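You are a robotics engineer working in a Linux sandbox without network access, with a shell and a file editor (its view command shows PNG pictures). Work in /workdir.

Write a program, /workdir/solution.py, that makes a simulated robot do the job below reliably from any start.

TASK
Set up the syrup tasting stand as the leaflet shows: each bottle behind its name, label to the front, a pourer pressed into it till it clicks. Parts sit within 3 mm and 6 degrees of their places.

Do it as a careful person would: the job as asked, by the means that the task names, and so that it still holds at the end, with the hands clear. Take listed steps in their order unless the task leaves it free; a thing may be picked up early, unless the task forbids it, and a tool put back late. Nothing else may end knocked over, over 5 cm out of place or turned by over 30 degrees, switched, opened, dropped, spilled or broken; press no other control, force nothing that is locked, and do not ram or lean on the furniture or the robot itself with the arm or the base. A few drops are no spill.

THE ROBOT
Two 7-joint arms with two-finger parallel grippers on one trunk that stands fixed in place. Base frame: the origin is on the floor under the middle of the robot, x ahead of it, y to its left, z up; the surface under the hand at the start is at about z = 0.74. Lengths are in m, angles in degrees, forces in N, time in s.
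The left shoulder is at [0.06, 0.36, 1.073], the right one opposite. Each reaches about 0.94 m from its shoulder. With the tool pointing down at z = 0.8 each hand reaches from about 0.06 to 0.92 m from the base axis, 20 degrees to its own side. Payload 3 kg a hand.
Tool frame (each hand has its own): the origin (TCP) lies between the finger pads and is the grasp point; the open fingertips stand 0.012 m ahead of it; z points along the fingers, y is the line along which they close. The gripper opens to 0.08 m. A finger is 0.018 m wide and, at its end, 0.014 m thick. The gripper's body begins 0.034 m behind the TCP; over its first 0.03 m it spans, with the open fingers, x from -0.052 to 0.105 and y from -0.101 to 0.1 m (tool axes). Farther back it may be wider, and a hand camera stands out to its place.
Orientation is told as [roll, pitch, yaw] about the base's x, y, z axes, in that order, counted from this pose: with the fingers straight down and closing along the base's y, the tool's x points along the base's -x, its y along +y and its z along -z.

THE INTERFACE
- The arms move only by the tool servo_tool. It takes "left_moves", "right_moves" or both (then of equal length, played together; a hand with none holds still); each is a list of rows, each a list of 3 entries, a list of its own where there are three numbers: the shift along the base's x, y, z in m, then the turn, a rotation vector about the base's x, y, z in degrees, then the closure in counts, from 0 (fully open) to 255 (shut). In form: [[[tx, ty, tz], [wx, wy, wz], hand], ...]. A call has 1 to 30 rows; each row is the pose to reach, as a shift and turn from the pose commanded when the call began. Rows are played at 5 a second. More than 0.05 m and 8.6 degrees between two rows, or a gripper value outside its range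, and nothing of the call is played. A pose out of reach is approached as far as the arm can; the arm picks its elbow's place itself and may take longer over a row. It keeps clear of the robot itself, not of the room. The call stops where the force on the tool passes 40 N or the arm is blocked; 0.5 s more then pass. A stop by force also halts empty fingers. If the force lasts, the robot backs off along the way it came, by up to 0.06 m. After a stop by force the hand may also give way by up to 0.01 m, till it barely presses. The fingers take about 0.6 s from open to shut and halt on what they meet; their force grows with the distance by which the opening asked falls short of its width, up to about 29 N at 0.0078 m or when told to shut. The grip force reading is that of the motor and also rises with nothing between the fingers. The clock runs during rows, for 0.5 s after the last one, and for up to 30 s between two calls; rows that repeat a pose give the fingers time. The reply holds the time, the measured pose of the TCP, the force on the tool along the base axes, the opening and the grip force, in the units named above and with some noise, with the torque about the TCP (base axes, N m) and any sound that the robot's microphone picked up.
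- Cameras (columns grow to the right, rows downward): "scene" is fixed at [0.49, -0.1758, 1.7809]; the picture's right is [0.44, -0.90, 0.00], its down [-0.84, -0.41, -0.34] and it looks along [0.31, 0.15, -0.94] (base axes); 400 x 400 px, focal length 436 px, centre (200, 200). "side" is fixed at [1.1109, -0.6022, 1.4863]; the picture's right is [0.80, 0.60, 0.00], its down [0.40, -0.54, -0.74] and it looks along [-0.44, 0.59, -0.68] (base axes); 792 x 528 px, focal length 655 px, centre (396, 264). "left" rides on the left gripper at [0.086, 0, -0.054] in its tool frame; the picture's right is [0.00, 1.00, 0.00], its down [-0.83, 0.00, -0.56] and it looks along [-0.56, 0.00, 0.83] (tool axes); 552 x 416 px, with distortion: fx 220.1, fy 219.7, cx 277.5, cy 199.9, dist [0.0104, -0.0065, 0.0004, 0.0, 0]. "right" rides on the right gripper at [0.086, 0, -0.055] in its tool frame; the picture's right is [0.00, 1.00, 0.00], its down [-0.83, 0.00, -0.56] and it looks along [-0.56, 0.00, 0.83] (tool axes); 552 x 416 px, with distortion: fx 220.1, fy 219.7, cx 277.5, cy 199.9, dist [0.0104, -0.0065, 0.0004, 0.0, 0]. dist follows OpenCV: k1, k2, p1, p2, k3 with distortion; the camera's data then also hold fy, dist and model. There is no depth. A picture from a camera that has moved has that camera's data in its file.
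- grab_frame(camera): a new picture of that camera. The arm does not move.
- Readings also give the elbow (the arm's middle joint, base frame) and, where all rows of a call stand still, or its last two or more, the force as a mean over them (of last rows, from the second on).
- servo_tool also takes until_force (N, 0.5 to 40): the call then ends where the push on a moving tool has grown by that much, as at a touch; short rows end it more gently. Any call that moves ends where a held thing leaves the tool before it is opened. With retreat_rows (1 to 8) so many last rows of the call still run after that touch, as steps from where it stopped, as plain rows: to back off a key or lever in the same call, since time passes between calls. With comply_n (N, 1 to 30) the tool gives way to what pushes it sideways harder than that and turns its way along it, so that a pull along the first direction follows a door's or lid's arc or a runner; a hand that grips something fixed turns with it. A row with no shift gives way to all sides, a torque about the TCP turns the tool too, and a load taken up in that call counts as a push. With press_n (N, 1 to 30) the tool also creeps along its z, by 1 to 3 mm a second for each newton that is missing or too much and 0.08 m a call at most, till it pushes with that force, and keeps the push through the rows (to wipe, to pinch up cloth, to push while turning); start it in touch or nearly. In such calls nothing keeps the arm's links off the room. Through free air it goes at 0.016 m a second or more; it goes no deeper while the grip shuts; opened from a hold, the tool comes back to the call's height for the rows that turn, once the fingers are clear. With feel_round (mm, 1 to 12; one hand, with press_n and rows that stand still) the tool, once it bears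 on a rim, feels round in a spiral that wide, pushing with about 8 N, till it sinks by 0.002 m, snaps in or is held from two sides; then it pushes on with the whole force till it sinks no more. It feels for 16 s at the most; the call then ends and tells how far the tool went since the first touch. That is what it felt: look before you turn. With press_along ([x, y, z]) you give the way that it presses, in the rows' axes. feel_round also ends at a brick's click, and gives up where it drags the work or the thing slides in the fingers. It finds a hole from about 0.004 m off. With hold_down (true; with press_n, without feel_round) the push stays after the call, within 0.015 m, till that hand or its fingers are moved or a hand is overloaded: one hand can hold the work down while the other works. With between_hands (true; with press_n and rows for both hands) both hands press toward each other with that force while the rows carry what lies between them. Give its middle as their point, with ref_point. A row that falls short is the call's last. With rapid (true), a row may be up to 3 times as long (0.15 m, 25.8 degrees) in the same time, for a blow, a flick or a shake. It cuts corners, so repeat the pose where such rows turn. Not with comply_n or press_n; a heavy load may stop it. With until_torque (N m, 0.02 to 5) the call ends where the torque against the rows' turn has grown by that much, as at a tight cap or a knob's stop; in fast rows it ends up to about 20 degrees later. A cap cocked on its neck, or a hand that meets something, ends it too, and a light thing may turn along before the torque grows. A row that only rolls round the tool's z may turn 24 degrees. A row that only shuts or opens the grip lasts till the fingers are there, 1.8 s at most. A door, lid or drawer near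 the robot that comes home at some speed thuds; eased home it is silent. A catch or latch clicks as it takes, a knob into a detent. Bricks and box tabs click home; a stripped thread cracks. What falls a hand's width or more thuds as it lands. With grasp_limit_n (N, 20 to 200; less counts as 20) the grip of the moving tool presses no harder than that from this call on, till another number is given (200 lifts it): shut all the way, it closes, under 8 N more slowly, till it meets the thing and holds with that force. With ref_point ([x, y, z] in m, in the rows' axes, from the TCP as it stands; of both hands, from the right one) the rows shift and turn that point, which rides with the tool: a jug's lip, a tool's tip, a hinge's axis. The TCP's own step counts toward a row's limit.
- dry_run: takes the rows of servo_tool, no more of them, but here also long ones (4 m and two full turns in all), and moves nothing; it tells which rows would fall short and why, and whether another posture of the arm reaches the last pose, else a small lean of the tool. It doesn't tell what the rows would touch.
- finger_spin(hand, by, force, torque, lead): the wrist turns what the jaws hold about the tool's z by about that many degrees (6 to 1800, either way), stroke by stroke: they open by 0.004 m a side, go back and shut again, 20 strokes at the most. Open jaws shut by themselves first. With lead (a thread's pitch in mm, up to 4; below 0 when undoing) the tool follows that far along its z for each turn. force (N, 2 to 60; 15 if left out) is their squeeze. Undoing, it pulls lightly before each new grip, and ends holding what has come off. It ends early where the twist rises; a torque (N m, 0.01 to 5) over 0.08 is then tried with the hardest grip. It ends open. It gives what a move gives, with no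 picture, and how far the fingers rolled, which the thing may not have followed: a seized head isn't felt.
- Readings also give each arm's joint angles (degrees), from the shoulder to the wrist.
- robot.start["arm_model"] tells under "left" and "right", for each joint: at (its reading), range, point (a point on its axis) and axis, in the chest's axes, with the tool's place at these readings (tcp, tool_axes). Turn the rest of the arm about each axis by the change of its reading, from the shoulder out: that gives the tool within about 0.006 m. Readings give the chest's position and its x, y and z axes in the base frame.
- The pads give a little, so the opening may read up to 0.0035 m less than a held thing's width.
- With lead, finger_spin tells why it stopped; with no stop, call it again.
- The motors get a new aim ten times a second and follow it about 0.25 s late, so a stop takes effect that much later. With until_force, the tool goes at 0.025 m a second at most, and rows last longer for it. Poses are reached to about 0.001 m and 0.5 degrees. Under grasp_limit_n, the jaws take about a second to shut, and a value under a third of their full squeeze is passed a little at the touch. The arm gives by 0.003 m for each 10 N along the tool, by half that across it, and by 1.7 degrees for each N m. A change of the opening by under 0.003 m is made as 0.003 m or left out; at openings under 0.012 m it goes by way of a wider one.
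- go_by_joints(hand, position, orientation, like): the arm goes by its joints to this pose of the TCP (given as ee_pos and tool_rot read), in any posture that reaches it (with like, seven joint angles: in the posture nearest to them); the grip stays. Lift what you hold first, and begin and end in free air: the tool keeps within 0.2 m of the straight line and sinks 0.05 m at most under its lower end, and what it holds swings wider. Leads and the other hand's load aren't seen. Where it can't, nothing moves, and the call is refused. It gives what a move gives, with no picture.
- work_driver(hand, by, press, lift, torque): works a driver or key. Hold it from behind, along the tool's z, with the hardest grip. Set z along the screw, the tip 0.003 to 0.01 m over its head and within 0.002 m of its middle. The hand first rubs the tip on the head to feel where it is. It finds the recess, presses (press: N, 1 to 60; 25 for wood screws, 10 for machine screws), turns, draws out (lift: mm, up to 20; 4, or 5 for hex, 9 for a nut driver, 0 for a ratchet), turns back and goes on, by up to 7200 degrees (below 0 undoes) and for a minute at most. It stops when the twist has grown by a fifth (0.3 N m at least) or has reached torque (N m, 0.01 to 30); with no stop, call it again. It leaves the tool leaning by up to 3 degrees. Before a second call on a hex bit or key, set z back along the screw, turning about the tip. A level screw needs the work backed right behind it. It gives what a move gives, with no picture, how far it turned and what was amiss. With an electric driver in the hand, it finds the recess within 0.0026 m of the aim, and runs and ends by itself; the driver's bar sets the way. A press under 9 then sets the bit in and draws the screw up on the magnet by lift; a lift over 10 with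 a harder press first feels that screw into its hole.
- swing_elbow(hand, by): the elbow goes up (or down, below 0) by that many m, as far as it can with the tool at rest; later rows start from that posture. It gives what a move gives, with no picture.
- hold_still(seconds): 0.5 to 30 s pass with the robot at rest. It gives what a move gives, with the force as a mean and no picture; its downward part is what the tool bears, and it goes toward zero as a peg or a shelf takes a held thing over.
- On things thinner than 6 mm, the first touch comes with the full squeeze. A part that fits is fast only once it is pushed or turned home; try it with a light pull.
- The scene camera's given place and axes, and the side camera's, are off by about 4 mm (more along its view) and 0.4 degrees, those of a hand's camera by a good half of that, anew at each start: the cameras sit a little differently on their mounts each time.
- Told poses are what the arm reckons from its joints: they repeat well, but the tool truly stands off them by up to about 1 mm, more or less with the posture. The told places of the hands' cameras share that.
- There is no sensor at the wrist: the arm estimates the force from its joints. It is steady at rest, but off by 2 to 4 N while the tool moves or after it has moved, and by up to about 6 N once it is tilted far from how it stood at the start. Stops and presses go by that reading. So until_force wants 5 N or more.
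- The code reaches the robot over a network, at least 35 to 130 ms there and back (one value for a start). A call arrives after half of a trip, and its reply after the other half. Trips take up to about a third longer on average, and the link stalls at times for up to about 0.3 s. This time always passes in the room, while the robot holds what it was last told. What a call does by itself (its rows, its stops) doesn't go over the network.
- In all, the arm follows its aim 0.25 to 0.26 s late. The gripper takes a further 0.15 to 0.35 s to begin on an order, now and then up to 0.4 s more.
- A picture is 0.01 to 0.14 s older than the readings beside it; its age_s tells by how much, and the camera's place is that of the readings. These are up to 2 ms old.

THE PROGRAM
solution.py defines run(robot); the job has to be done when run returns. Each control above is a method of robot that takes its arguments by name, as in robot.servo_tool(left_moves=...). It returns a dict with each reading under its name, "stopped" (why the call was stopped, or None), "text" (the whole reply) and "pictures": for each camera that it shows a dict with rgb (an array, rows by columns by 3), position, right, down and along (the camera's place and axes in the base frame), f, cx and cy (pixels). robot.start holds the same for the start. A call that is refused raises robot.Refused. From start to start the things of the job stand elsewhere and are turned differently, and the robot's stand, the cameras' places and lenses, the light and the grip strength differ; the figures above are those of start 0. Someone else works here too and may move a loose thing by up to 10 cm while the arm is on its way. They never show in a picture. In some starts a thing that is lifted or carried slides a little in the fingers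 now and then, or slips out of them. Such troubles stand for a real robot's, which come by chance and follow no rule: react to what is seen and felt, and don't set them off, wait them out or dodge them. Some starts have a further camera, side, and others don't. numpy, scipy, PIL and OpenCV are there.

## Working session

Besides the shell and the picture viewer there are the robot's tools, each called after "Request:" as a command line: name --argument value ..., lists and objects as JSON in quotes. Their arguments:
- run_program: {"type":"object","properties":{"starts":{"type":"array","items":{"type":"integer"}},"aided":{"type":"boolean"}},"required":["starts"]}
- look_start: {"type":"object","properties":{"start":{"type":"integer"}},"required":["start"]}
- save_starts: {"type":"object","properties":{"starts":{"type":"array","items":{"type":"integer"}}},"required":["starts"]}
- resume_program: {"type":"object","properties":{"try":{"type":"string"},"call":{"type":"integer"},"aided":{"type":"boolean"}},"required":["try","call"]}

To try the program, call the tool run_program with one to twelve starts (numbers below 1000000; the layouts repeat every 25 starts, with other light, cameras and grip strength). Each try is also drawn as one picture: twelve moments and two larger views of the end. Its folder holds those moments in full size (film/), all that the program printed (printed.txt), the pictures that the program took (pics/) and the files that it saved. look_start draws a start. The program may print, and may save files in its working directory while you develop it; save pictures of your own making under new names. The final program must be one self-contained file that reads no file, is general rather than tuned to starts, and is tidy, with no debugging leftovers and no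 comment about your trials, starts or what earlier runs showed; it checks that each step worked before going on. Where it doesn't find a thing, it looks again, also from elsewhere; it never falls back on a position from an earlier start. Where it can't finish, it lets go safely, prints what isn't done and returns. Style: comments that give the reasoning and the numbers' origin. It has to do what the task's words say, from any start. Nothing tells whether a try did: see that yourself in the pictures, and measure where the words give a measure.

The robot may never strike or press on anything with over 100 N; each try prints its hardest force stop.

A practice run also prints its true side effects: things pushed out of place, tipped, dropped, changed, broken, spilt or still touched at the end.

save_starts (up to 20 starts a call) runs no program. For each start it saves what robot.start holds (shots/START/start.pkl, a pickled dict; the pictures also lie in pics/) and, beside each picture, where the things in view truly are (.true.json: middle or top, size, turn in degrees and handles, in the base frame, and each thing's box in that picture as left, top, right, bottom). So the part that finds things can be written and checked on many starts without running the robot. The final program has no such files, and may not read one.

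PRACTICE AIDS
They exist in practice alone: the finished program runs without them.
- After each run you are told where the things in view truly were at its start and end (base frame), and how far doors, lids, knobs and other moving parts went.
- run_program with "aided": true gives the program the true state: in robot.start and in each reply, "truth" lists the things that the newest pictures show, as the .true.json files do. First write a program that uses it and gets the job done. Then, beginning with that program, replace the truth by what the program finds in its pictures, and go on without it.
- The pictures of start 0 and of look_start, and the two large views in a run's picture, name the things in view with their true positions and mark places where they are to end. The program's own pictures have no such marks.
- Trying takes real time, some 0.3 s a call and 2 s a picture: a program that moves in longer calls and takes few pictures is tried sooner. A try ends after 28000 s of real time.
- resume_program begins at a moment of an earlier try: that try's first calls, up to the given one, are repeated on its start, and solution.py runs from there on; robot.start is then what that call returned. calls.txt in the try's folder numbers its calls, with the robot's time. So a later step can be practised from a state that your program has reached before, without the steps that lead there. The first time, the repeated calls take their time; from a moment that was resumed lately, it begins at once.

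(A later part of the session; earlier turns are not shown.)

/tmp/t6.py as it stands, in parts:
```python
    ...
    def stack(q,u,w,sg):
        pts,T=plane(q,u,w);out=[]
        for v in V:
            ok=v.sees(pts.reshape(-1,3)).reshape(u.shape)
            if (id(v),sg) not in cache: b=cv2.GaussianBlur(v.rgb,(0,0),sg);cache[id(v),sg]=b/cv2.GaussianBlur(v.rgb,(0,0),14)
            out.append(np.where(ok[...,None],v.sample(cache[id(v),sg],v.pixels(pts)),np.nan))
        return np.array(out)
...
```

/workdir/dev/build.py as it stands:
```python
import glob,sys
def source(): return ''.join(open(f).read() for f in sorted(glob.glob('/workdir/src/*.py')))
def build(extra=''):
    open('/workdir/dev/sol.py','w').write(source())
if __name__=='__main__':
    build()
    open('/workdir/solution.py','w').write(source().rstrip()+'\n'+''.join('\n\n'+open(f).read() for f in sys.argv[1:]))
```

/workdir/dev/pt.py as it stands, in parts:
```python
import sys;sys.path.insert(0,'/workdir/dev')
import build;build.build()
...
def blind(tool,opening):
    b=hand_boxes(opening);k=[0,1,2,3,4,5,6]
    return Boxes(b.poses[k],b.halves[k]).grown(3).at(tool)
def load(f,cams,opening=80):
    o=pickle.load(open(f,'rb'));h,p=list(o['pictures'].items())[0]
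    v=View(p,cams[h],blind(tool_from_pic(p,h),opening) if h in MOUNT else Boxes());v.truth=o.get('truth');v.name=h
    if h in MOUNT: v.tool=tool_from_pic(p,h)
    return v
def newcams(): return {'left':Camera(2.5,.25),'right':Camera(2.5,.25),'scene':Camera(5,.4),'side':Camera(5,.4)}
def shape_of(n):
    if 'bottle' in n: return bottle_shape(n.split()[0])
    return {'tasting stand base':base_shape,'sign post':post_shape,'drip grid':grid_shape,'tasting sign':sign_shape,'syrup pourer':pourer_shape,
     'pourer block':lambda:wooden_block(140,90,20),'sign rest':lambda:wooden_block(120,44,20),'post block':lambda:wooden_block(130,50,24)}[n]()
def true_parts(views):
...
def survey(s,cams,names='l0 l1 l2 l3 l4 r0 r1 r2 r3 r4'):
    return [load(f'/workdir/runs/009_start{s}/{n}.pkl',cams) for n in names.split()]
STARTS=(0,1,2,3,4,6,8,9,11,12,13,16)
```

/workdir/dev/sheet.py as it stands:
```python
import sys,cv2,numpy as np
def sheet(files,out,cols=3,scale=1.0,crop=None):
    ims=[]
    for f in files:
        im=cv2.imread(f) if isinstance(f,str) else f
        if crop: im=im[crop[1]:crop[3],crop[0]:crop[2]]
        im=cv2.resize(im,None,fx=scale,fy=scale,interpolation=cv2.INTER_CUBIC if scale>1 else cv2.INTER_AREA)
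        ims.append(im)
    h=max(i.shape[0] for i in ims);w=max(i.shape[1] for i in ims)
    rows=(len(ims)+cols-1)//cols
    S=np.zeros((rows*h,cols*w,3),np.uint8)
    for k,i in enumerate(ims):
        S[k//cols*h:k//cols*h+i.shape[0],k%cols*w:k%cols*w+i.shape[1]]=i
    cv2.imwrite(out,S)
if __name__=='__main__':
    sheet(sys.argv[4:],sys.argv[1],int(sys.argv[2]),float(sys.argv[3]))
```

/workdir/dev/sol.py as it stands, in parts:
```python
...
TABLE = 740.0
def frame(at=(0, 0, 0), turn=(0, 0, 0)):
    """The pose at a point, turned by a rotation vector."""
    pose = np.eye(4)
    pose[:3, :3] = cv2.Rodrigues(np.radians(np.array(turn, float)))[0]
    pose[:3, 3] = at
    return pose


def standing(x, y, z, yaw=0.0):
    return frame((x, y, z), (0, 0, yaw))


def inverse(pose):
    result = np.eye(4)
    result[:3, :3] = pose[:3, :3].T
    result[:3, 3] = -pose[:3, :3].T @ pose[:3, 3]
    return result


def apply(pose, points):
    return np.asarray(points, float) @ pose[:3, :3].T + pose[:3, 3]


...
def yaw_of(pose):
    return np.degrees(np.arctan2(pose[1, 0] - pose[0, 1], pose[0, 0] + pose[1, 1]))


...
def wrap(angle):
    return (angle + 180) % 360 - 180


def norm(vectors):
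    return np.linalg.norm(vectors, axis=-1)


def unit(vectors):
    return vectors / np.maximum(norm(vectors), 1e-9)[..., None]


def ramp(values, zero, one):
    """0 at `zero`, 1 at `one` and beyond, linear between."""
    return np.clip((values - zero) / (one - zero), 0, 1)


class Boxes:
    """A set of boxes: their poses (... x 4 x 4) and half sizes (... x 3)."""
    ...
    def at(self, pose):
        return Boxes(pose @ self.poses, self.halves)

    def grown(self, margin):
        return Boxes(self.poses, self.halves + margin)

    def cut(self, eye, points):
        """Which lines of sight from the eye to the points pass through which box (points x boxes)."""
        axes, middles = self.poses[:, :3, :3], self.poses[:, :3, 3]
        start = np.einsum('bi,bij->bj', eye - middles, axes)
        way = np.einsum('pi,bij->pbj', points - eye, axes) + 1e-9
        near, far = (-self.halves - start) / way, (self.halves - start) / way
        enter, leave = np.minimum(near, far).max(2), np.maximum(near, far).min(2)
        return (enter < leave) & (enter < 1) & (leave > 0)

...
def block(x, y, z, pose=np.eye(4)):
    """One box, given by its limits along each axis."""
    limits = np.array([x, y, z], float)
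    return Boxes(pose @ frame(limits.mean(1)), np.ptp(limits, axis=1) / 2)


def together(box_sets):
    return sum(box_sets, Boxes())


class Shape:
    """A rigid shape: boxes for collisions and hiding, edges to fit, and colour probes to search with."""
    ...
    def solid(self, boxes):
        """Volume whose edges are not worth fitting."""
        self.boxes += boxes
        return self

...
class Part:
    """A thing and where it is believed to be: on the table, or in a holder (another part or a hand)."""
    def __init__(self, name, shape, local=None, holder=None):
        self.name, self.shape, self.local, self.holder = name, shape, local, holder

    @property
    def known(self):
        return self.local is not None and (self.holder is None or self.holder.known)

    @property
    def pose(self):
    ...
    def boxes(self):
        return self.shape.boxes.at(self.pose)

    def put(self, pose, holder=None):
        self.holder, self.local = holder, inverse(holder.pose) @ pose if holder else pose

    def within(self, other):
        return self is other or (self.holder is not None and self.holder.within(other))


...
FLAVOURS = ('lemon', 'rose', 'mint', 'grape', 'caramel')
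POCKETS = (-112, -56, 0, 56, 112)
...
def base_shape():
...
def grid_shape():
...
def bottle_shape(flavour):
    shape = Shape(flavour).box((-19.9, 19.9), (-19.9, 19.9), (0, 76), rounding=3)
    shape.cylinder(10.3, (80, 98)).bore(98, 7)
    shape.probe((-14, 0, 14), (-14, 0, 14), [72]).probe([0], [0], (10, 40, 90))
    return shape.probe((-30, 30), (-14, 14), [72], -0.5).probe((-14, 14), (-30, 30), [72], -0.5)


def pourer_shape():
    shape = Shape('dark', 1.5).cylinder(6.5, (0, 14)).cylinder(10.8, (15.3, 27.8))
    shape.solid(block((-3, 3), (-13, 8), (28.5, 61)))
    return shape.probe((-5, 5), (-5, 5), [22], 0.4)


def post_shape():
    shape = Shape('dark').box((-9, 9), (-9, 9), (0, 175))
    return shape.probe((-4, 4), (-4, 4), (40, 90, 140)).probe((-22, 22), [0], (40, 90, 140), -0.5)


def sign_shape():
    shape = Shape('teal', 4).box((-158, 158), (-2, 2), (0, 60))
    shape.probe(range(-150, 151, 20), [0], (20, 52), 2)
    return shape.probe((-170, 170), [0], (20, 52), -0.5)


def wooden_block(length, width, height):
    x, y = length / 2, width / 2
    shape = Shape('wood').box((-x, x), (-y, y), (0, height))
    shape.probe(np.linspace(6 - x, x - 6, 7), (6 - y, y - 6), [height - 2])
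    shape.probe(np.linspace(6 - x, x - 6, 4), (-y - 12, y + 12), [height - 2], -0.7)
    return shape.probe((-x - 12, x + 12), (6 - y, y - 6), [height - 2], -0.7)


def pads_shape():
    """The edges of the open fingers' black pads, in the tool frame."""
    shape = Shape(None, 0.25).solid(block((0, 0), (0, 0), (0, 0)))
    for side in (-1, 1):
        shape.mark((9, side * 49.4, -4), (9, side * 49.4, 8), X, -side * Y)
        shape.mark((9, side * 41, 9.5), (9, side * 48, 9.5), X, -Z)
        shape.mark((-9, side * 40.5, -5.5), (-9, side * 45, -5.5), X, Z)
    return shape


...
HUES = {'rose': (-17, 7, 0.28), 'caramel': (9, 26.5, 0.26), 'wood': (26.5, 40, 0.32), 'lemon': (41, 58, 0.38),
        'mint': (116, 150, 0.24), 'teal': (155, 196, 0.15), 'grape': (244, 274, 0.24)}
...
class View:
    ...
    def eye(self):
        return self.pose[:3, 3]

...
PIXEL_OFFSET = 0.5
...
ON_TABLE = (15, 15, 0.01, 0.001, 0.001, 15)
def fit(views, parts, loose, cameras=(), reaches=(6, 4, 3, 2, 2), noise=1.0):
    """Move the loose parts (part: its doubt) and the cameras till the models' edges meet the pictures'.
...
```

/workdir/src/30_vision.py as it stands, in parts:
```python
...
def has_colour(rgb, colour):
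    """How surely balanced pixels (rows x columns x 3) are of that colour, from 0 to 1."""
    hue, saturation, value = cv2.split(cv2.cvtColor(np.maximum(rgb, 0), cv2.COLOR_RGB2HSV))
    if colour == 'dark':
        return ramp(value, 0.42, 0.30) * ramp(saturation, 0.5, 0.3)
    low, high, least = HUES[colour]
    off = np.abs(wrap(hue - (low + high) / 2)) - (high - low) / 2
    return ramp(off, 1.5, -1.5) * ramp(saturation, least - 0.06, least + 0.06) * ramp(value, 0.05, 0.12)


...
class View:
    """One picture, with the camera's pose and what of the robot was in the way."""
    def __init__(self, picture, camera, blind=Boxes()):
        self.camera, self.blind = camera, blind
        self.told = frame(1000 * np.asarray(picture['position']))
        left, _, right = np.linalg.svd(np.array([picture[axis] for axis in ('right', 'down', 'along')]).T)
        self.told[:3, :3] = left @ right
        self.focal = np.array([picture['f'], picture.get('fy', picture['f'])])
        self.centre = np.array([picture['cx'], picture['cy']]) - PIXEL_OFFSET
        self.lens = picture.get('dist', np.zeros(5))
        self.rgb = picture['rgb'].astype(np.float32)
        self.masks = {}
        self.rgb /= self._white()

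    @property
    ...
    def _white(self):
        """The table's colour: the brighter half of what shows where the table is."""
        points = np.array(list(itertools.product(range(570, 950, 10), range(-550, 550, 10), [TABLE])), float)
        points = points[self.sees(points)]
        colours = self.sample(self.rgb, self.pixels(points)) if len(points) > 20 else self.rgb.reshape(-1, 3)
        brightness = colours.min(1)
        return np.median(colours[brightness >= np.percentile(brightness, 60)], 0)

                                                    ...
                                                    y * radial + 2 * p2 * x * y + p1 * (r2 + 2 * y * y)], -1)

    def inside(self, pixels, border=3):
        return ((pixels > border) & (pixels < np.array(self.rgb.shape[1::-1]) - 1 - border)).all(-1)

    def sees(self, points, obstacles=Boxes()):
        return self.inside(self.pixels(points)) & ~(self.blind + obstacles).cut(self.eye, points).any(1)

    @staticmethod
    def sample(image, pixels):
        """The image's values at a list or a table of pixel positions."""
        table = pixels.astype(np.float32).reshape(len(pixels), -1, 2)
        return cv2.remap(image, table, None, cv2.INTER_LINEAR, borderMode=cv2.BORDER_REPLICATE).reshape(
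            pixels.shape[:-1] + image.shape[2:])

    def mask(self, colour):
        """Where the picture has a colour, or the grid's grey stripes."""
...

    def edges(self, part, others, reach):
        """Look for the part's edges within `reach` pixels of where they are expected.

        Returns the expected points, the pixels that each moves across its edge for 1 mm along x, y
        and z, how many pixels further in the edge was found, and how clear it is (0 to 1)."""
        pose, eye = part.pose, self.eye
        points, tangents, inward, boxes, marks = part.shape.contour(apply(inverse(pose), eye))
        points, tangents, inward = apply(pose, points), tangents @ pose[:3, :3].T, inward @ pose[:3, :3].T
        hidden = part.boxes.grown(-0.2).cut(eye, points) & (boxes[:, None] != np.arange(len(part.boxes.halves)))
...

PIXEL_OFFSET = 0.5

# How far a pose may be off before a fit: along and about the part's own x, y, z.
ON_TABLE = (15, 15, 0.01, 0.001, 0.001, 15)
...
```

View /workdir/v/a.png

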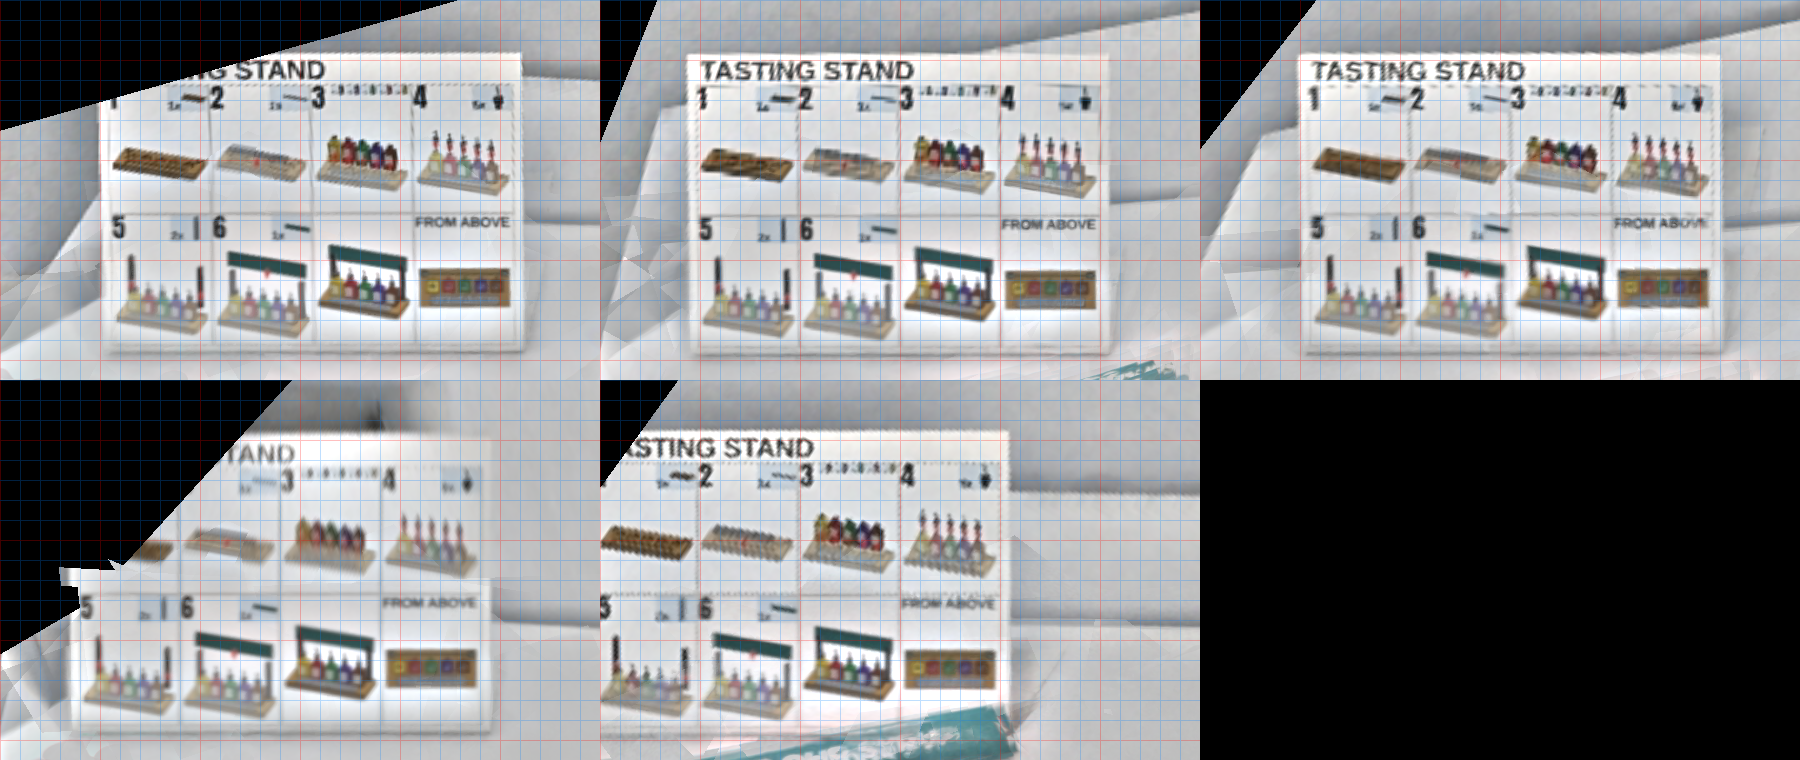

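```bash
cd /workdir; cat > dev/ed.py <<'E'
import glob
def sub(a,b,n=1):
    hits=[f for f in sorted(glob.glob('/workdir/src/*.py')) if a in open(f).read()]
    assert len(hits)==1,(len(hits),a)
    s=open(hits[0]).read();assert n==0 or s.count(a)==n,(s.count(a),a);open(hits[0],'w').write(s.replace(a,b))
def cut(a,b,new):
    """replace from a up to (not including) b"""
    hits=[f for f in sorted(glob.glob('/workdir/src/*.py')) if a in open(f).read()]
    assert len(hits)==1,(len(hits),a)
    s=open(hits[0]).read();assert s.count(a)==1,a;i=s.index(a);j=s.index(b,i+1) if b else len(s);open(hits[0],'w').write(s[:i]+new+s[j:])
E
python3 - <<'E'
import sys;sys.path.insert(0,'dev')
from ed import *
sub("side * 49.4, -4), (9, side * 49.4, 8)","side * 49.3, -4), (9, side * 49.3, 8)")
sub("side * 41, 9.5), (9, side * 48, 9.5)","side * 41, 9.2), (9, side * 48, 9.2)")
sub("def pads_shape():",'''def leaflet_shape():
    """An A3 sheet leaning back on a stand. It is only an obstacle, told by its drawings of sign and base."""
    slope = frame(turn=(-31, 0, 0))
    shape = Shape(None).solid(block((-215, 215), (-5, 10), (0, 310), slope) + block((-215, 215), (0, 160), (0, 5)))
    for colour, spots in (('teal', ((-70, 97), (-45, 94), (-20, 91), (30, 106), (55, 103), (85, 100))),
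                          ('wood', ((-180, 199), (-150, 195), (-120, 191), (115, 84), (150, 84), (190, 84)))):
        shape.probes.append((colour, apply(slope, [(x, 0, z) for x, z in spots]), 1.0))
    return shape


def pads_shape():''')
sub('''        self.name, self.shape, self.local, self.holder = name, shape, local, holder

    @property
    def known(self):
        return self.local is not None and (self.holder is None or self.holder.known)
''','''        self.name, self.shape, self.local, self.holder = name, shape, local, holder
        self.lost = local is None

    @property
    def known(self):
        return not self.lost and (self.holder is None or self.holder.known)
''')
sub('''        self.holder, self.local = holder, inverse(holder.pose) @ pose if holder else pose
''','''        self.holder, self.local, self.lost = holder, inverse(holder.pose) @ pose if holder else pose, False
''')
sub('''    def cut(self, eye, points):''','''    def corners(self):
        local = np.array(list(itertools.product((-1, 1), repeat=3))) * self.halves[:, None]
        return local @ self.poses[:, :3, :3].transpose(0, 2, 1) + self.poses[:, None, :3, 3]

    def cut(self, eye, points):''')
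sub('''    low, high, least = HUES[colour]''','''    if colour == 'white':
        return ramp(value, 0.42, 0.55) * ramp(saturation, 0.2, 0.12)
    low, high, least = HUES[colour]''')
sub("self.camera, self.blind = camera, blind","self.camera = camera")
sub("- PIXEL_OFFSET","- 0.5  # from the picture's corner to its first pixel")
sub("PIXEL_OFFSET = 0.5\n\n","")
sub('''        self.masks = {}
        self.rgb /= self._white()
''','''        self.free = np.ones(self.rgb.shape[:2], np.float32)
        for corners in blind.corners():
            cv2.fillConvexPoly(self.free, cv2.convexHull(np.rint(self.pixels(corners)).astype(np.int32)), 0)
        self.free[:3] = self.free[-3:] = self.free[:, :3] = self.free[:, -3:] = 0
        self.masks = {}
        self.rgb /= self._white()
''')
cut("    def inside(self","    @staticmethod",'''    def sees(self, points, obstacles=Boxes()):
        return (self.sample(self.free, self.pixels(points)) > 0.9) & ~obstacles.cut(self.eye, points).any(1)

''')
sub('''        table = pixels.astype(np.float32).reshape(len(pixels), -1, 2)
''','''        if not len(pixels):
            return np.zeros(pixels.shape[:-1] + image.shape[2:])
        table = pixels.astype(np.float32).reshape(len(pixels), -1, 2)
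''')
sub('''    def edges(self, part''','''    def shows(self, colour, points, obstacles):
        """For those of the points that can be seen, how surely they have the colour."""
        return self.sample(self.mask(colour), self.pixels(points[self.sees(points, obstacles)]))

    def edges(self, part''')
E
cat > src/40_scene.py <<'E'

class Floorplan:
    """Level slices through the room: at each cell, the share of the pictures that show a colour there."""

    CELL, PAD = 3.0, 80
    XS, YS = np.arange(450, 1150, CELL), np.arange(-680, 680, CELL)

    def __init__(self, views):
        self.views, self.slices = views, {}

    def slice(self, colour, z):
        z = 2 * round(z / 2)
        if (colour, z) not in self.slices:
            points = np.stack(np.meshgrid(self.XS, self.YS, [z], indexing='ij'), -1)[:, :, 0]
            votes, voters = 0, 0.2
            for view in self.views:
                pixels = view.pixels(points)
                free = view.sample(view.free, pixels)
                votes, voters = votes + free * view.sample(view.mask(colour), pixels), voters + free
            self.slices[colour, z] = np.pad(votes / voters, self.PAD)
        return self.slices[colour, z]

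    def search(self, probes, yaws):
        """Slide and turn the probes over the table: the best agreement (1 at most) and its pose."""
        best = (-np.inf, None)
        for yaw in yaws:
            score = np.zeros((len(self.XS), len(self.YS)), np.float32)
            for colour, points, weight in probes:
                for x, y, z in apply(standing(0, 0, TABLE, yaw), points):
                    i, j = self.PAD + round(x / self.CELL), self.PAD + round(y / self.CELL)
                    score += weight * self.slice(colour, z)[i:i + len(self.XS), j:j + len(self.YS)]
            i, j = np.unravel_index(score.argmax(), score.shape)
            if score[i, j] > best[0]:
                best = (score[i, j], standing(self.XS[i], self.YS[j], TABLE, yaw))
        return best[0] / sum(len(points) * weight for _, points, weight in probes if weight > 0), best[1]

    def front_edge(self):
        """The x at which the white table begins."""
        white = self.slice('white', TABLE)[self.PAD:-self.PAD, self.PAD:-self.PAD][:, np.abs(self.YS) < 400]
        return self.XS[np.argmax(np.median(white, 1) > 0.5)]


class Scene:
    """What is believed about the things on the table."""

    def __init__(self):
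        self.base, self.grid = Part('base', base_shape()), Part('drip grid', grid_shape())
        self.bottles = [Part(f'{flavour} bottle', bottle_shape(flavour)) for flavour in FLAVOURS]
        self.pourer_block = Part('pourer block', wooden_block(140, 90, 20))
        self.pourers = [Part('pourer', pourer_shape(), standing(x, y, 8), self.pourer_block)
                        for x, y in ((-45, -25), (0, -25), (45, -25), (-22.5, 25), (22.5, 25))]
        self.post_block = Part('post block', wooden_block(130, 50, 24))
        self.posts = [Part('post', post_shape(), standing(x, 0, 6), self.post_block) for x in (-35, 35)]
        self.rest = Part('sign rest', wooden_block(120, 44, 20))
        self.sign = Part('sign', sign_shape(), standing(0, 0, 5), self.rest)
        self.leaflet = Part('leaflet', leaflet_shape())
        self.parts = [self.base, self.grid, *self.bottles, self.pourer_block, *self.pourers,
                      self.post_block, *self.posts, self.rest, self.sign, self.leaflet]
        self.unread = set(self.bottles)  # those whose label has not been found yet

    def members(self, root):
        return [part for part in self.parts if part.within(root) and (part is root or not part.lost)]

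    def obstacles(self, *without):
        return together(part.boxes for part in self.parts
                        if part.known and not any(part.within(other) for other in without))

    def support(self, root, report):
        """How many edge samples of a thing and its load should show, and the share that do."""
        counts, shares = np.array([report.get(part, (0, 0)) for part in self.members(root)]).T
        return counts.sum(), counts @ shares / max(1, counts.sum())

    def find(self, root, plan):
        """Search the whole table for a thing with what it holds. True if its edges bear the find out."""
        relative = [(part, np.eye(4) if part is root else self._relative(part, root)) for part in self.members(root)]
        probes = [(colour, apply(pose, points), weight)
                  for part, pose in relative for colour, points, weight in part.shape.probes]
        yaws = (range(0, 90, 10) if root in self.bottles else
                range(-180, 180, 3) if root in (self.base, self.pourer_block) else range(-180, 0, 2))
        agreement, pose = plan.search(probes, yaws)
        if agreement < 0.2:
            return False
        if root is self.leaflet:
            root.put(pose)
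            return True
        # Colour alone cannot tell the base's front from its back, nor one slot of the grid from the next.
        variants = ([standing(0, 0, 0, yaw) for yaw in (0, 180)] if root is self.base else
                    [frame((x, 0, 0)) for x in (-10, 0, 10)] if root is self.grid else [np.eye(4)])
        tries = []
        for variant in variants:
            root.put(pose @ variant)
            tries.append((self.support(root, fit(plan.views, self.parts, {root: ON_TABLE}))[1], root.local))
        share, root.local = max(tries, key=lambda entry: entry[0])
        root.lost = share < 0.35
        root.debug = (agreement, [t[0] for t in tries])
        if root in self.bottles:
            self.unread.add(root)
        return not root.lost

    @staticmethod
    def _relative(part, root):
        return part.local if part.holder is root else Scene._relative(part.holder, root) @ part.local

    def label_evidence(self, bottle, views):
        """For each face of a bottle: how well it has been seen, and the share of it that is paper."""
        spots = np.array(list(itertools.product(np.linspace(-14, 14, 5), [-20], np.linspace(25, 59, 6))))
        evidence = np.zeros((4, 2))
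        for quarter, view in itertools.product(range(4), views):
            face = bottle.pose @ standing(0, 0, 0, 90 * quarter)
            points = apply(face, spots)
            # Seen at a grazing angle, the glossy glass mirrors the white table like paper.
            facing = ramp(unit(view.eye - points.mean(0)) @ -face[:3, 1], 0.2, 0.5)
            glass = view.shows(bottle.shape.colour, points, self.obstacles(bottle).grown(2))
            evidence[quarter] += facing * np.array([len(glass), (1 - glass).sum()]) / len(spots)
        return evidence[:, 0], evidence[:, 1] / np.maximum(evidence[:, 0], 1e-6)

    def flavour_order(self, views):
        """The flavours from left to right, by the coloured dots behind the pockets."""
        score = np.zeros((5, 5))
        for (i, x), (j, flavour), view in itertools.product(enumerate(POCKETS), enumerate(FLAVOURS), views):
            score[i, j] += view.shows(flavour, apply(self.base.pose, [(x, 36, 26)]), self.obstacles(self.base)).sum()
        return [FLAVOURS[j] for j in max(itertools.permutations(range(5)), key=lambda p: score[range(5), p].sum())], score

E
python3 - <<'E'
s=open('/workdir/dev/pt.py').read()
s=s.replace("v.truth=o.get('truth');v.name=h","v.truth=o.get('truth');v.name=h;v.pic=p")
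s=s.replace("k=[0,1,2,3,4,5,6]\n    return Boxes(b.poses[k],b.halves[k]).grown(3).at(tool)","b=Boxes(b.poses[:6],b.halves[:6])+block((-21,21),(-101,101),(-40,-34))\n    return b.grown(2).at(tool)")
open('/workdir/dev/pt.py','w').write(s)
E
cat > /tmp/t7.py <<'E'
import sys;sys.path.insert(0,'/workdir/dev')
from pt import *
for s in STARTS[int(sys.argv[1])::2]:
    t=time.time()
    cams=newcams();V=survey(s,cams);P=true_parts(V)
    for h in('left','right'):
        for v in [v for v in V if v.name==h][:3:2]:
            pads=Part('pads',pads_shape(),v.tool)
            r=fit([View(v.pic,cams[h])],[pads],{pads:(.1,.1,.1,.05,.05,.05)},[cams[h]],(14,8,4,2,2))
            if r[pads][1]<.8: print('pads',r[pads])
    S=Scene();plan=Floorplan(V)
    S.find(S.base,plan);fit(V,S.parts,{S.base:ON_TABLE},[cams['left'],cams['right']],(3,2,2),noise=4)
    plan=Floorplan(V)
    roots=[p for p in S.parts if p.holder is None]
    for p in roots[1:]: S.find(p,plan)
    fit(V,S.parts,{p:ON_TABLE for p in roots if p.known},[cams['left'],cams['right']],(2,2),noise=4)
    print('==',s,round(time.time()-t,1),plan.front_edge(),'leaflet',S.leaflet.pose[:2,3],round(yaw_of(S.leaflet.pose)),S.flavour_order(V)[0]==list(FLAVOURS),np.diag(S.flavour_order(V)[1]).round(1))
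    out=[]
    for p in roots[:-1]:
        if p.lost: out.append(f'{p.name} LOST');continue
        q=min((q for q in P if q.name.split()[-1]==p.name.split()[-1]),key=lambda q:norm(q.pose[:3,3]-p.pose[:3,3]),default=None)
        e=(norm(q.pose[:2,3]-p.pose[:2,3]),wrap(yaw_of(p.pose)-yaw_of(q.pose))) if q else (0,0)
        txt=f'{p.name[:6]} a{p.debug[0]:.2f} s{"/".join("%.2f"%x for x in p.debug[1])} e{e[0]:.1f}'
        if p in S.bottles:
            seen,paper=S.label_evidence(p,V);k=round(-e[1]/90)%4
            txt+=f' y{e[1]+90*round(-e[1]/90):.0f} '+' '.join(f'{a:.1f}:{b*100:.0f}' for a,b in zip(np.roll(seen,-k),np.roll(paper,-k)))
        else: txt+=f' y{e[1]:.0f}'
        out.append(txt)
    print('  ',' | '.join(out[:2]+out[7:]));print('  ',' | '.join(out[2:7]))
E
python3 /tmp/t7.py 0 > /tmp/o1 & python3 /tmp/t7.py 1 > /tmp/o2; wait; cat /tmp/o1 /tmp/o2
```

```text
== 0 9.6 531.0 leaflet [930. 274.] -86 True [7.9 4.  2.  2.1 3.9]
   base a0.93 s0.50/0.86 e1.6 y-0 | drip g a0.92 s0.79/0.84/0.81 e0.8 y180 | pourer a0.78 s0.89 e1.8 y0 | post b a0.83 s0.99 e185.8 y26 | sign r a0.69 s0.95 e1.2 y-0
   lemon  a0.86 s0.60 e1.2 y0 0.8:91 4.3:0 0.0:0 1.8:6 | rose b a0.78 s0.51 e0.2 y1 1.7:95 1.1:1 0.0:0 0.0:0 | mint b a0.87 s0.65 e1.2 y-1 2.0:98 3.3:0 0.0:0 0.9:34 | grape  a0.90 s0.56 e1.0 y-0 1.1:95 2.8:19 0.9:56 1.7:33 | carame a0.85 s0.63 e1.0 y-1 2.2:97 4.1:11 0.0:0 1.0:29
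== 2 8.7 531.0 leaflet [945. 253.] -104 False [6.  1.7 0.  0.  1.3]
   base a0.92 s0.87/0.53 e1.4 y-0 | drip g a0.86 s0.79/0.82/0.79 e1.0 y180 | pourer a0.68 s0.90 e2.2 y0 | post b a0.78 s0.92 e219.1 y37 | sign r a0.77 s0.94 e1.3 y0
   lemon  a0.90 s0.61 e0.9 y0 0.0:0 3.4:0 0.0:0 1.7:10 | rose b a0.88 s0.67 e1.8 y-2 2.1:94 3.1:3 0.0:0 0.6:21 | mint b a0.87 s0.69 e1.7 y1 0.9:96 1.9:37 4.0:0 0.7:82 | grape  a0.89 s0.60 e1.5 y1 0.0:97 2.8:3 0.1:100 1.1:8 | carame a0.88 s0.51 e1.3 y-1 2.4:99 3.1:12 0.0:0 2.0:29
pads (188, np.float64(0.5904255319148937))
== 4 8.3 531.0 leaflet [996. 406.] -90 True [6.8 2.8 1.4 1.9 3.6]
   base a0.93 s0.31/0.61 e0.6 y0 | drip g a0.92 s0.53/0.55/0.53 e1.0 y180 | pourer a0.78 s0.76 e0.8 y-0 | post b a0.84 s0.88 e199.7 y-25 | sign r a0.83 s0.62 e0.8 y1
   lemon  a0.83 s0.55 e1.4 y-1 3.9:78 0.0:0 1.0:0 2.9:12 | rose b a0.81 s0.39 e2.4 y1 2.9:93 0.2:22 0.0:0 0.5:15 | mint b a0.86 s0.47 e1.5 y-6 1.7:97 3.0:6 0.0:0 0.8:60 | grape  a0.87 s0.43 e2.1 y-5 0.0:0 1.8:0 0.4:87 0.7:71 | carame a0.82 s0.43 e0.6 y4 4.0:96 2.4:26 0.0:0 1.3:38
pads (188, np.float64(0.7553191489361702))
pads (188, np.float64(0.7127659574468085))
== 8 8.6 531.0 leaflet [915. 280.] -98 False [6.  0.  1.  0.  0.8]
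   base a0.88 s0.62/0.39 e1.3 y0 | drip g a0.94 s0.55/0.58/0.56 e0.7 y180 | pourer a0.65 s0.63 e2.7 y1 | post b a0.79 s0.75 e126.8 y-16 | sign r a0.61 s0.64 e1.4 y0
   lemon bottle LOST | rose b a0.85 s0.43 e1.4 y1 0.5:98 2.6:0 0.2:75 1.0:0 | mint b a0.85 s0.46 e1.5 y1 1.8:97 4.3:6 0.8:69 0.2:100 | grape  a0.85 s0.47 e1.1 y-0 3.0:94 2.9:13 0.3:100 0.8:64 | carame a0.84 s0.35 e0.9 y0 0.0:0 1.4:38 2.5:65 4.6:43
pads (188, np.float64(0.6329787234042553))
pads (188, np.float64(0.4787234042553192))
== 11 8.5 531.0 leaflet [1011.  253.] -102 False [4.4 0.  0.  0.  4.7]
   base a0.90 s0.35/0.56 e1.9 y-0 | drip g a0.88 s0.48/0.51/0.50 e1.9 y-0 | pourer a0.70 s0.78 e1.9 y0 | post b a0.78 s0.72 e112.3 y12 | sign r a0.78 s0.64 e0.8 y0
   lemon  a0.88 s0.47 e2.2 y-0 6.0:89 2.5:7 0.0:0 2.0:0 | rose b a0.82 s0.42 e1.2 y3 3.0:95 0.0:0 0.0:0 1.0:0 | mint b a0.85 s0.51 e1.2 y2 0.0:0 0.1:100 1.8:41 3.4:2 | grape  a0.89 s0.43 e1.6 y-0 1.0:97 0.2:100 3.9:3 0.5:94 | carame a0.85 s0.45 e1.4 y-2 1.0:99 0.3:100 3.5:3 0.0:0
pads (188, np.float64(0.46808510638297873))
== 13 8.6 531.0 leaflet [975. 298.] -74 False [7.2 1.1 0.3 1.  0.2]
   base a0.88 s0.45/0.30 e2.0 y0 | drip g a0.92 s0.46/0.49/0.49 e10.2 y0 | pourer a0.65 s0.50 e2.4 y-1 | post b a0.84 s0.62 e221.6 y-27 | sign r a0.72 s0.71 e3.5 y-0
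   lemon bottle LOST | rose b a0.85 s0.45 e1.7 y-3 0.8:94 2.3:0 0.4:63 0.0:0 | mint b a0.87 s0.39 e0.8 y1 1.5:95 3.5:15 0.0:0 1.3:23 | grape  a0.86 s0.47 e1.1 y1 0.7:94 3.2:4 0.0:0 1.0:26 | carame a0.84 s0.45 e1.0 y-2 2.4:99 3.1:2 0.0:0 1.0:38
pads (188, np.float64(0.4787234042553192))
== 1 9.1 531.0 leaflet [933. 370.] -84 True [8.3 3.7 2.  2.1 4. ]
   base a0.92 s0.35/0.59 e1.1 y-0 | drip g a0.95 s0.64/0.66/0.63 e1.3 y-180 | pourer a0.69 s0.70 e1.8 y-1 | post b a0.83 s0.76 e191.4 y-20 | sign r a0.73 s0.81 e1.2 y-0
   lemon  a0.89 s0.47 e0.9 y0 0.1:93 4.0:0 0.3:74 1.0:0 | rose b a0.88 s0.45 e0.4 y2 0.7:96 3.7:0 0.0:0 0.4:54 | mint b a0.86 s0.45 e0.6 y-2 1.4:98 3.7:27 0.0:0 1.1:8 | grape  a0.82 s0.46 e0.6 y0 0.1:99 1.4:3 0.6:92 1.0:33 | carame a0.86 s0.56 e0.7 y-1 0.2:100 1.8:57 3.4:13 0.1:91
== 3 10.7 531.0 leaflet [975. 292.] -92 True [6.  2.  1.  1.1 5.4]
   base a0.93 s0.78/0.43 e0.9 y-0 | drip g a0.89 s0.79/0.82/0.78 e0.4 y0 | pourer a0.74 s0.90 e0.8 y0 | post b a0.84 s0.99 e152.5 y-4 | sign r a0.82 s0.93 e0.9 y-0
   lemon  a0.90 s0.57 e0.6 y-0 3.5:90 4.4:1 0.0:0 1.4:24 | rose b a0.86 s0.56 e0.2 y0 0.6:96 3.6:0 0.2:82 0.1:96 | mint b a0.88 s0.59 e0.4 y0 0.7:98 3.8:3 0.0:0 0.3:3 | grape  a0.85 s0.55 e0.6 y-2 1.6:95 2.7:0 0.0:0 1.0:0 | carame a0.86 s0.55 e0.5 y-0 3.2:99 3.5:16 0.0:0 1.0:16
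== 6 8.6 531.0 leaflet [939. 427.] -100 True [8.7 4.  1.8 2.  3.1]
   base a0.92 s0.85/0.46 e0.7 y1 | drip g a0.88 s0.76/0.79/0.75 e1.0 y0 | pourer a0.76 s0.87 e0.2 y0 | post b a0.82 s0.91 e0.1 y0 | sign r a0.72 s0.94 e0.8 y-1
   lemon  a0.90 s0.67 e0.8 y0 0.0:0 1.0:0 0.3:20 3.9:0 | rose b a0.88 s0.59 e0.7 y-1 0.5:96 3.4:0 0.0:0 0.0:0 | mint b a0.83 s0.53 e0.3 y-1 2.2:97 1.9:20 0.0:0 0.7:51 | grape  a0.89 s0.52 e1.3 y3 0.0:0 2.0:1 0.0:0 0.6:39 | carame a0.84 s0.61 e0.8 y-0 1.9:95 4.1:4 0.2:91 0.5:83
pads (188, np.float64(0.4787234042553192))
== 9 8.9 531.0 leaflet [930. 334.] -84 True [6.4 3.6 1.9 2.2 4. ]
   base a0.92 s0.30/0.51 e0.7 y0 | drip g a0.91 s0.59/0.62/0.61 e0.8 y0 | pourer a0.71 s0.79 e0.9 y0 | post b a0.84 s0.83 e0.7 y-0 | sign r a0.73 s0.70 e0.2 y-1
   lemon  a0.90 s0.46 e1.3 y-2 0.0:0 3.7:0 0.3:45 0.8:22 | rose b a0.89 s0.41 e1.9 y2 1.0:93 0.2:51 2.8:2 0.0:90 | mint b a0.81 s0.45 e2.5 y0 3.3:95 0.0:0 0.6:81 1.9:52 | grape  a0.84 s0.56 e2.2 y1 0.2:100 1.0:2 0.0:0 1.5:0 | carame a0.88 s0.46 e1.4 y3 1.4:98 4.0:1 0.6:99 1.0:49
pads (188, np.float64(0.7340425531914894))
== 12 8.8 531.0 leaflet [978. 361.] -80 True [8.6 3.  1.  1.2 1.9]
   base a0.92 s0.59/0.32 e0.9 y0 | drip g a0.80 s0.61/0.64/0.62 e0.3 y180 | pourer a0.69 s0.80 e0.7 y-0 | post b a0.79 s0.79 e155.6 y32 | sign r a0.70 s0.75 e0.6 y-0
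   lemon  a0.89 s0.43 e0.8 y-1 1.1:91 3.2:5 0.0:0 1.7:3 | rose b a0.89 s0.60 e1.4 y-2 1.0:95 3.0:0 0.0:0 0.8:0 | mint b a0.82 s0.50 e0.2 y-2 4.0:95 2.0:52 0.0:0 1.1:11 | grape  a0.83 s0.44 e0.2 y-1 3.4:92 0.5:96 1.0:20 0.0:0 | carame a0.80 s0.46 e0.8 y2 2.0:99 4.2:0 0.0:0 0.6:65
pads (188, np.float64(0.6436170212765957))
== 16 8.4 531.0 leaflet [963. 274.] -84 False [5.9 0.5 0.  0.  0. ]
   base a0.92 s0.71/0.42 e1.0 y0 | drip g a0.84 s0.56/0.59/0.58 e1.3 y-0 | pourer a0.68 s0.79 e0.3 y0 | post b a0.80 s0.87 e166.7 y21 | sign r a0.65 s0.73 e0.8 y-0
   lemon  a0.87 s0.40 e0.8 y-0 0.5:89 3.0:2 1.4:23 0.9:32 | rose b a0.85 s0.44 e1.7 y-3 2.8:95 2.5:0 0.0:0 1.0:8 | mint b a0.82 s0.42 e1.5 y-1 3.8:93 0.0:0 1.0:6 2.0:81 | grape  a0.86 s0.40 e0.6 y-1 1.2:97 0.3:97 3.3:3 0.6:88 | carame a0.82 s0.41 e1.2 y-1 1.2:99 3.5:21 0.0:0 2.0:26
```

```bash
cd /workdir; cat >> dev/pt.py <<'E'
def calibrated(s):
    f=f'/tmp/cal{s}.pkl'
    cams=newcams();V=survey(s,cams);P=true_parts(V);hc=[cams['left'],cams['right']]
    try:
        c,L=pickle.load(open(f,'rb'))
        for a,b in zip(hc,c):a.correction=b
        for p,l in zip(P,L):p.local=l
    except FileNotFoundError:
        fit(V,P,{p:ON_TABLE for p in P},hc,noise=4)
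        pickle.dump(([c.correction for c in hc],[p.local for p in P]),open(f,'wb'))
    return cams,V,P
E
cat > /tmp/t8.py <<'E'
import sys;sys.path.insert(0,'/workdir/dev')
from pt import *
rows={True:[],False:[]}
for s in (1,4,8,16,9):
    cams,V,P=calibrated(s)
    for b in P:
        if 'bottle' not in b.name: continue
        for q in range(4):
            face=b.pose@standing(0,0,0,90*q)
            x,z=np.meshgrid(np.arange(-24,24,1.),np.arange(80,-4,-1.));pts=apply(face,np.stack([x,0*x-20,z],-1))
            for v in V:
                c=unit(v.eye-pts[40,24])@-face[:3,1]
                if c>.2 and v.sees(pts[::6,::6].reshape(-1,3),together(o.boxes for o in P if o is not b)).mean()>.9:
                    im=np.clip(v.sample(v.rgb,v.pixels(pts))[...,::-1]*255,0,255).astype(np.uint8)
                    rows[q==0].append((c,im))
out=[]
for k in(True,False):
    R=sorted(rows[k],key=lambda r:r[0]);print(len(R))
    R=[R[i] for i in (np.linspace(0,1,96)**1.6*(len(R)-1)).astype(int)]
    for c,im in R:
        im=im.copy();cv2.putText(im,'%.2f'%c,(2,9),0,.33,(0,0,0));out.append(im)
sheet(out,'/workdir/v/a.png',24,1.5)
E
python3 /tmp/t8.py
```

```text
53
119
```

View /workdir/v/a.png

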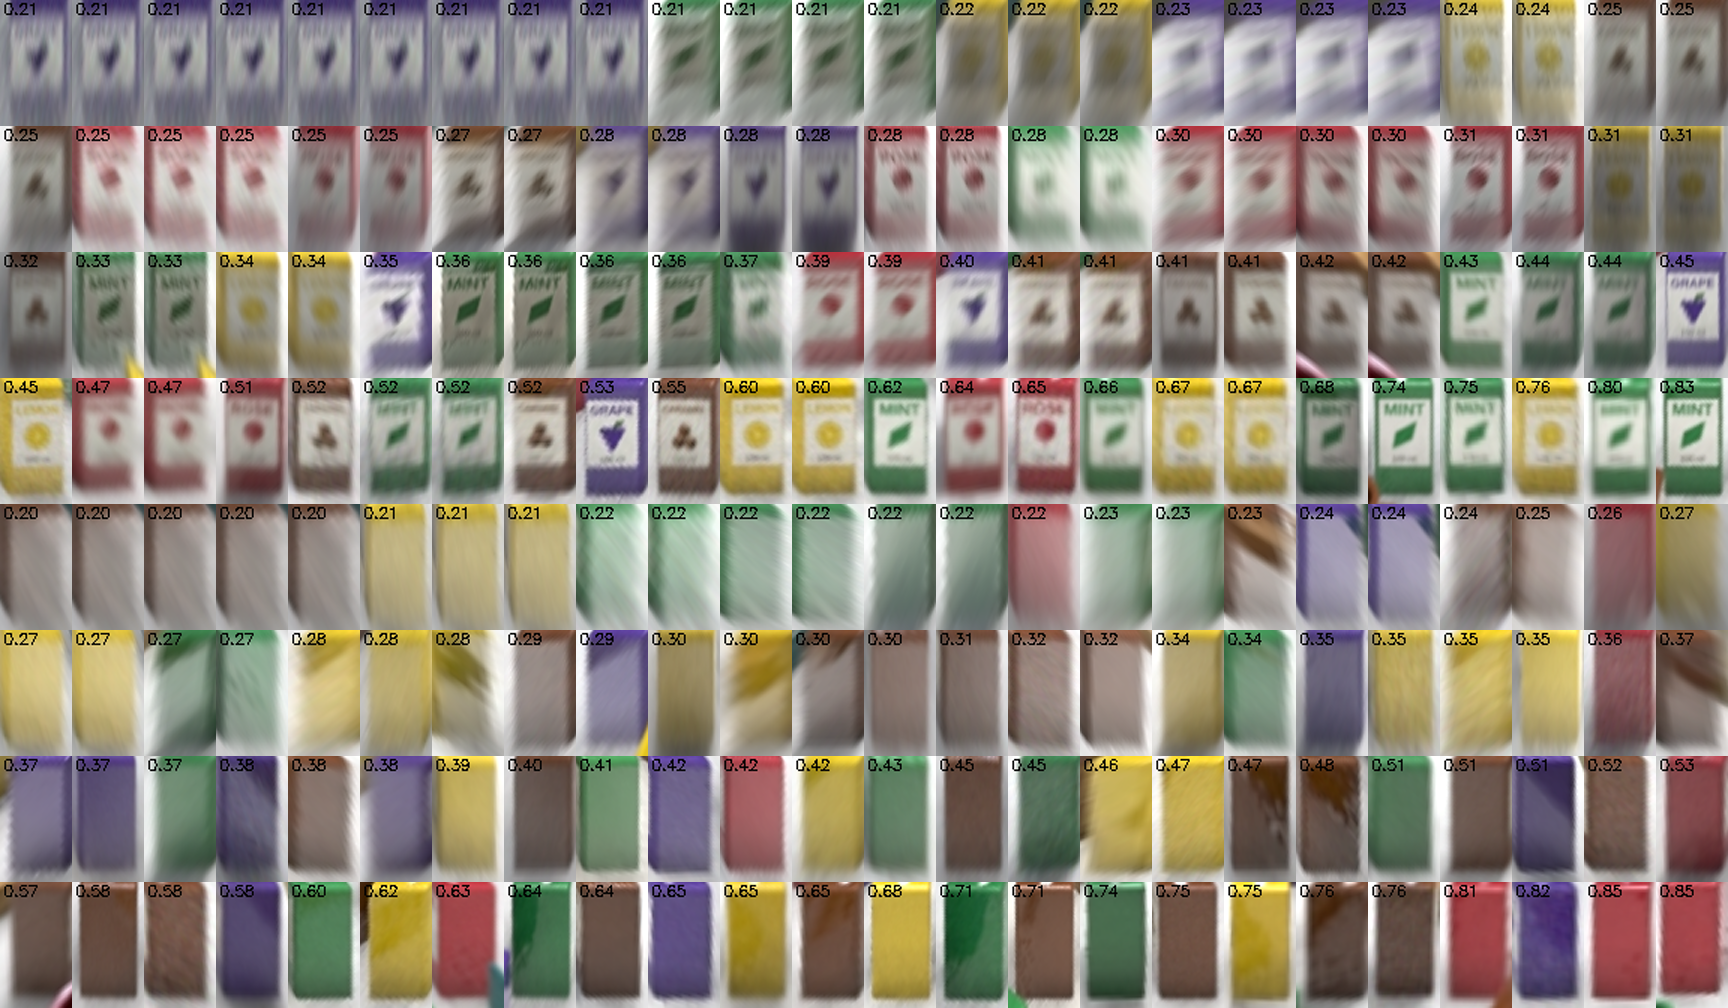

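```bash
cd /workdir; cat > /tmp/t8.py <<'E'
import sys;sys.path.insert(0,'/workdir/dev')
from pt import *
A=[]
for s in STARTS:
    cams,V,P=calibrated(s)
    for b in P:
        if 'bottle' not in b.name: continue
        for q in range(4):
            face=b.pose@standing(0,0,0,90*q)
            pts=apply(face,[(x+dx,-20,z) for x in(-12,0,12) for dx in(-1.5,1.5) for z in(37,40,43)])
            for v in V:
                c=unit(v.eye-pts.mean(0))@-face[:3,1]
                if c>.15 and v.sees(pts,together(o.boxes.grown(2) for o in P if o is not b)).all():
                    l,m,r=v.sample(v.rgb,v.pixels(pts)).min(1).reshape(3,-1).mean(1)+.05
                    A.append((q==0,c,np.log(min(l,r)/m),norm(v.eye-pts[0]),FLAVOURS.index(b.name.split()[0])))
A=np.array(A)
for lo,hi in((.15,.2),(.2,.25),(.25,.3),(.3,.4),(.4,.5),(.5,1)):
    k=(A[:,1]>lo)&(A[:,1]<=hi)
    print(lo,'label',(k&(A[:,0]==1)).sum(),np.sort(A[k&(A[:,0]==1),2])[:6],np.median(A[k&(A[:,0]==1),2]).round(2),'blank',(k&(A[:,0]==0)).sum(),np.sort(A[k&(A[:,0]==0),2])[-4:])
print(A[(A[:,0]==1)&(A[:,2]<.2)&(A[:,1]>.25)])
E
python3 /tmp/t8.py
```

```text
0.15 label 17 [-0.11 -0.01 -0.    0.12  0.19  0.31] 0.39 blank 30 [-0.    0.02  0.02  0.03]
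0.2 label 25 [0.05 0.28 0.35 0.36 0.39 0.43] 0.54 blank 28 [-0.01 -0.    0.01  0.02]
0.25 label 16 [0.05 0.15 0.27 0.33 0.39 0.41] 0.45 blank 20 [-0.01  0.    0.04  0.18]
0.3 label 39 [0.35 0.38 0.39 0.4  0.42 0.43] 0.67 blank 45 [0.01 0.02 0.06 0.5 ]
0.4 label 23 [0.3  0.39 0.39 0.43 0.52 0.56] 0.71 blank 45 [0.01 0.01 0.01 0.04]
0.5 label 43 [0.42 0.46 0.48 0.49 0.52 0.55] 0.77 blank 164 [0.11 0.14 0.23 0.26]
[[  1.     0.26   0.15 689.87   4.  ]
 [  1.     0.3    0.05 578.97   1.  ]]
```

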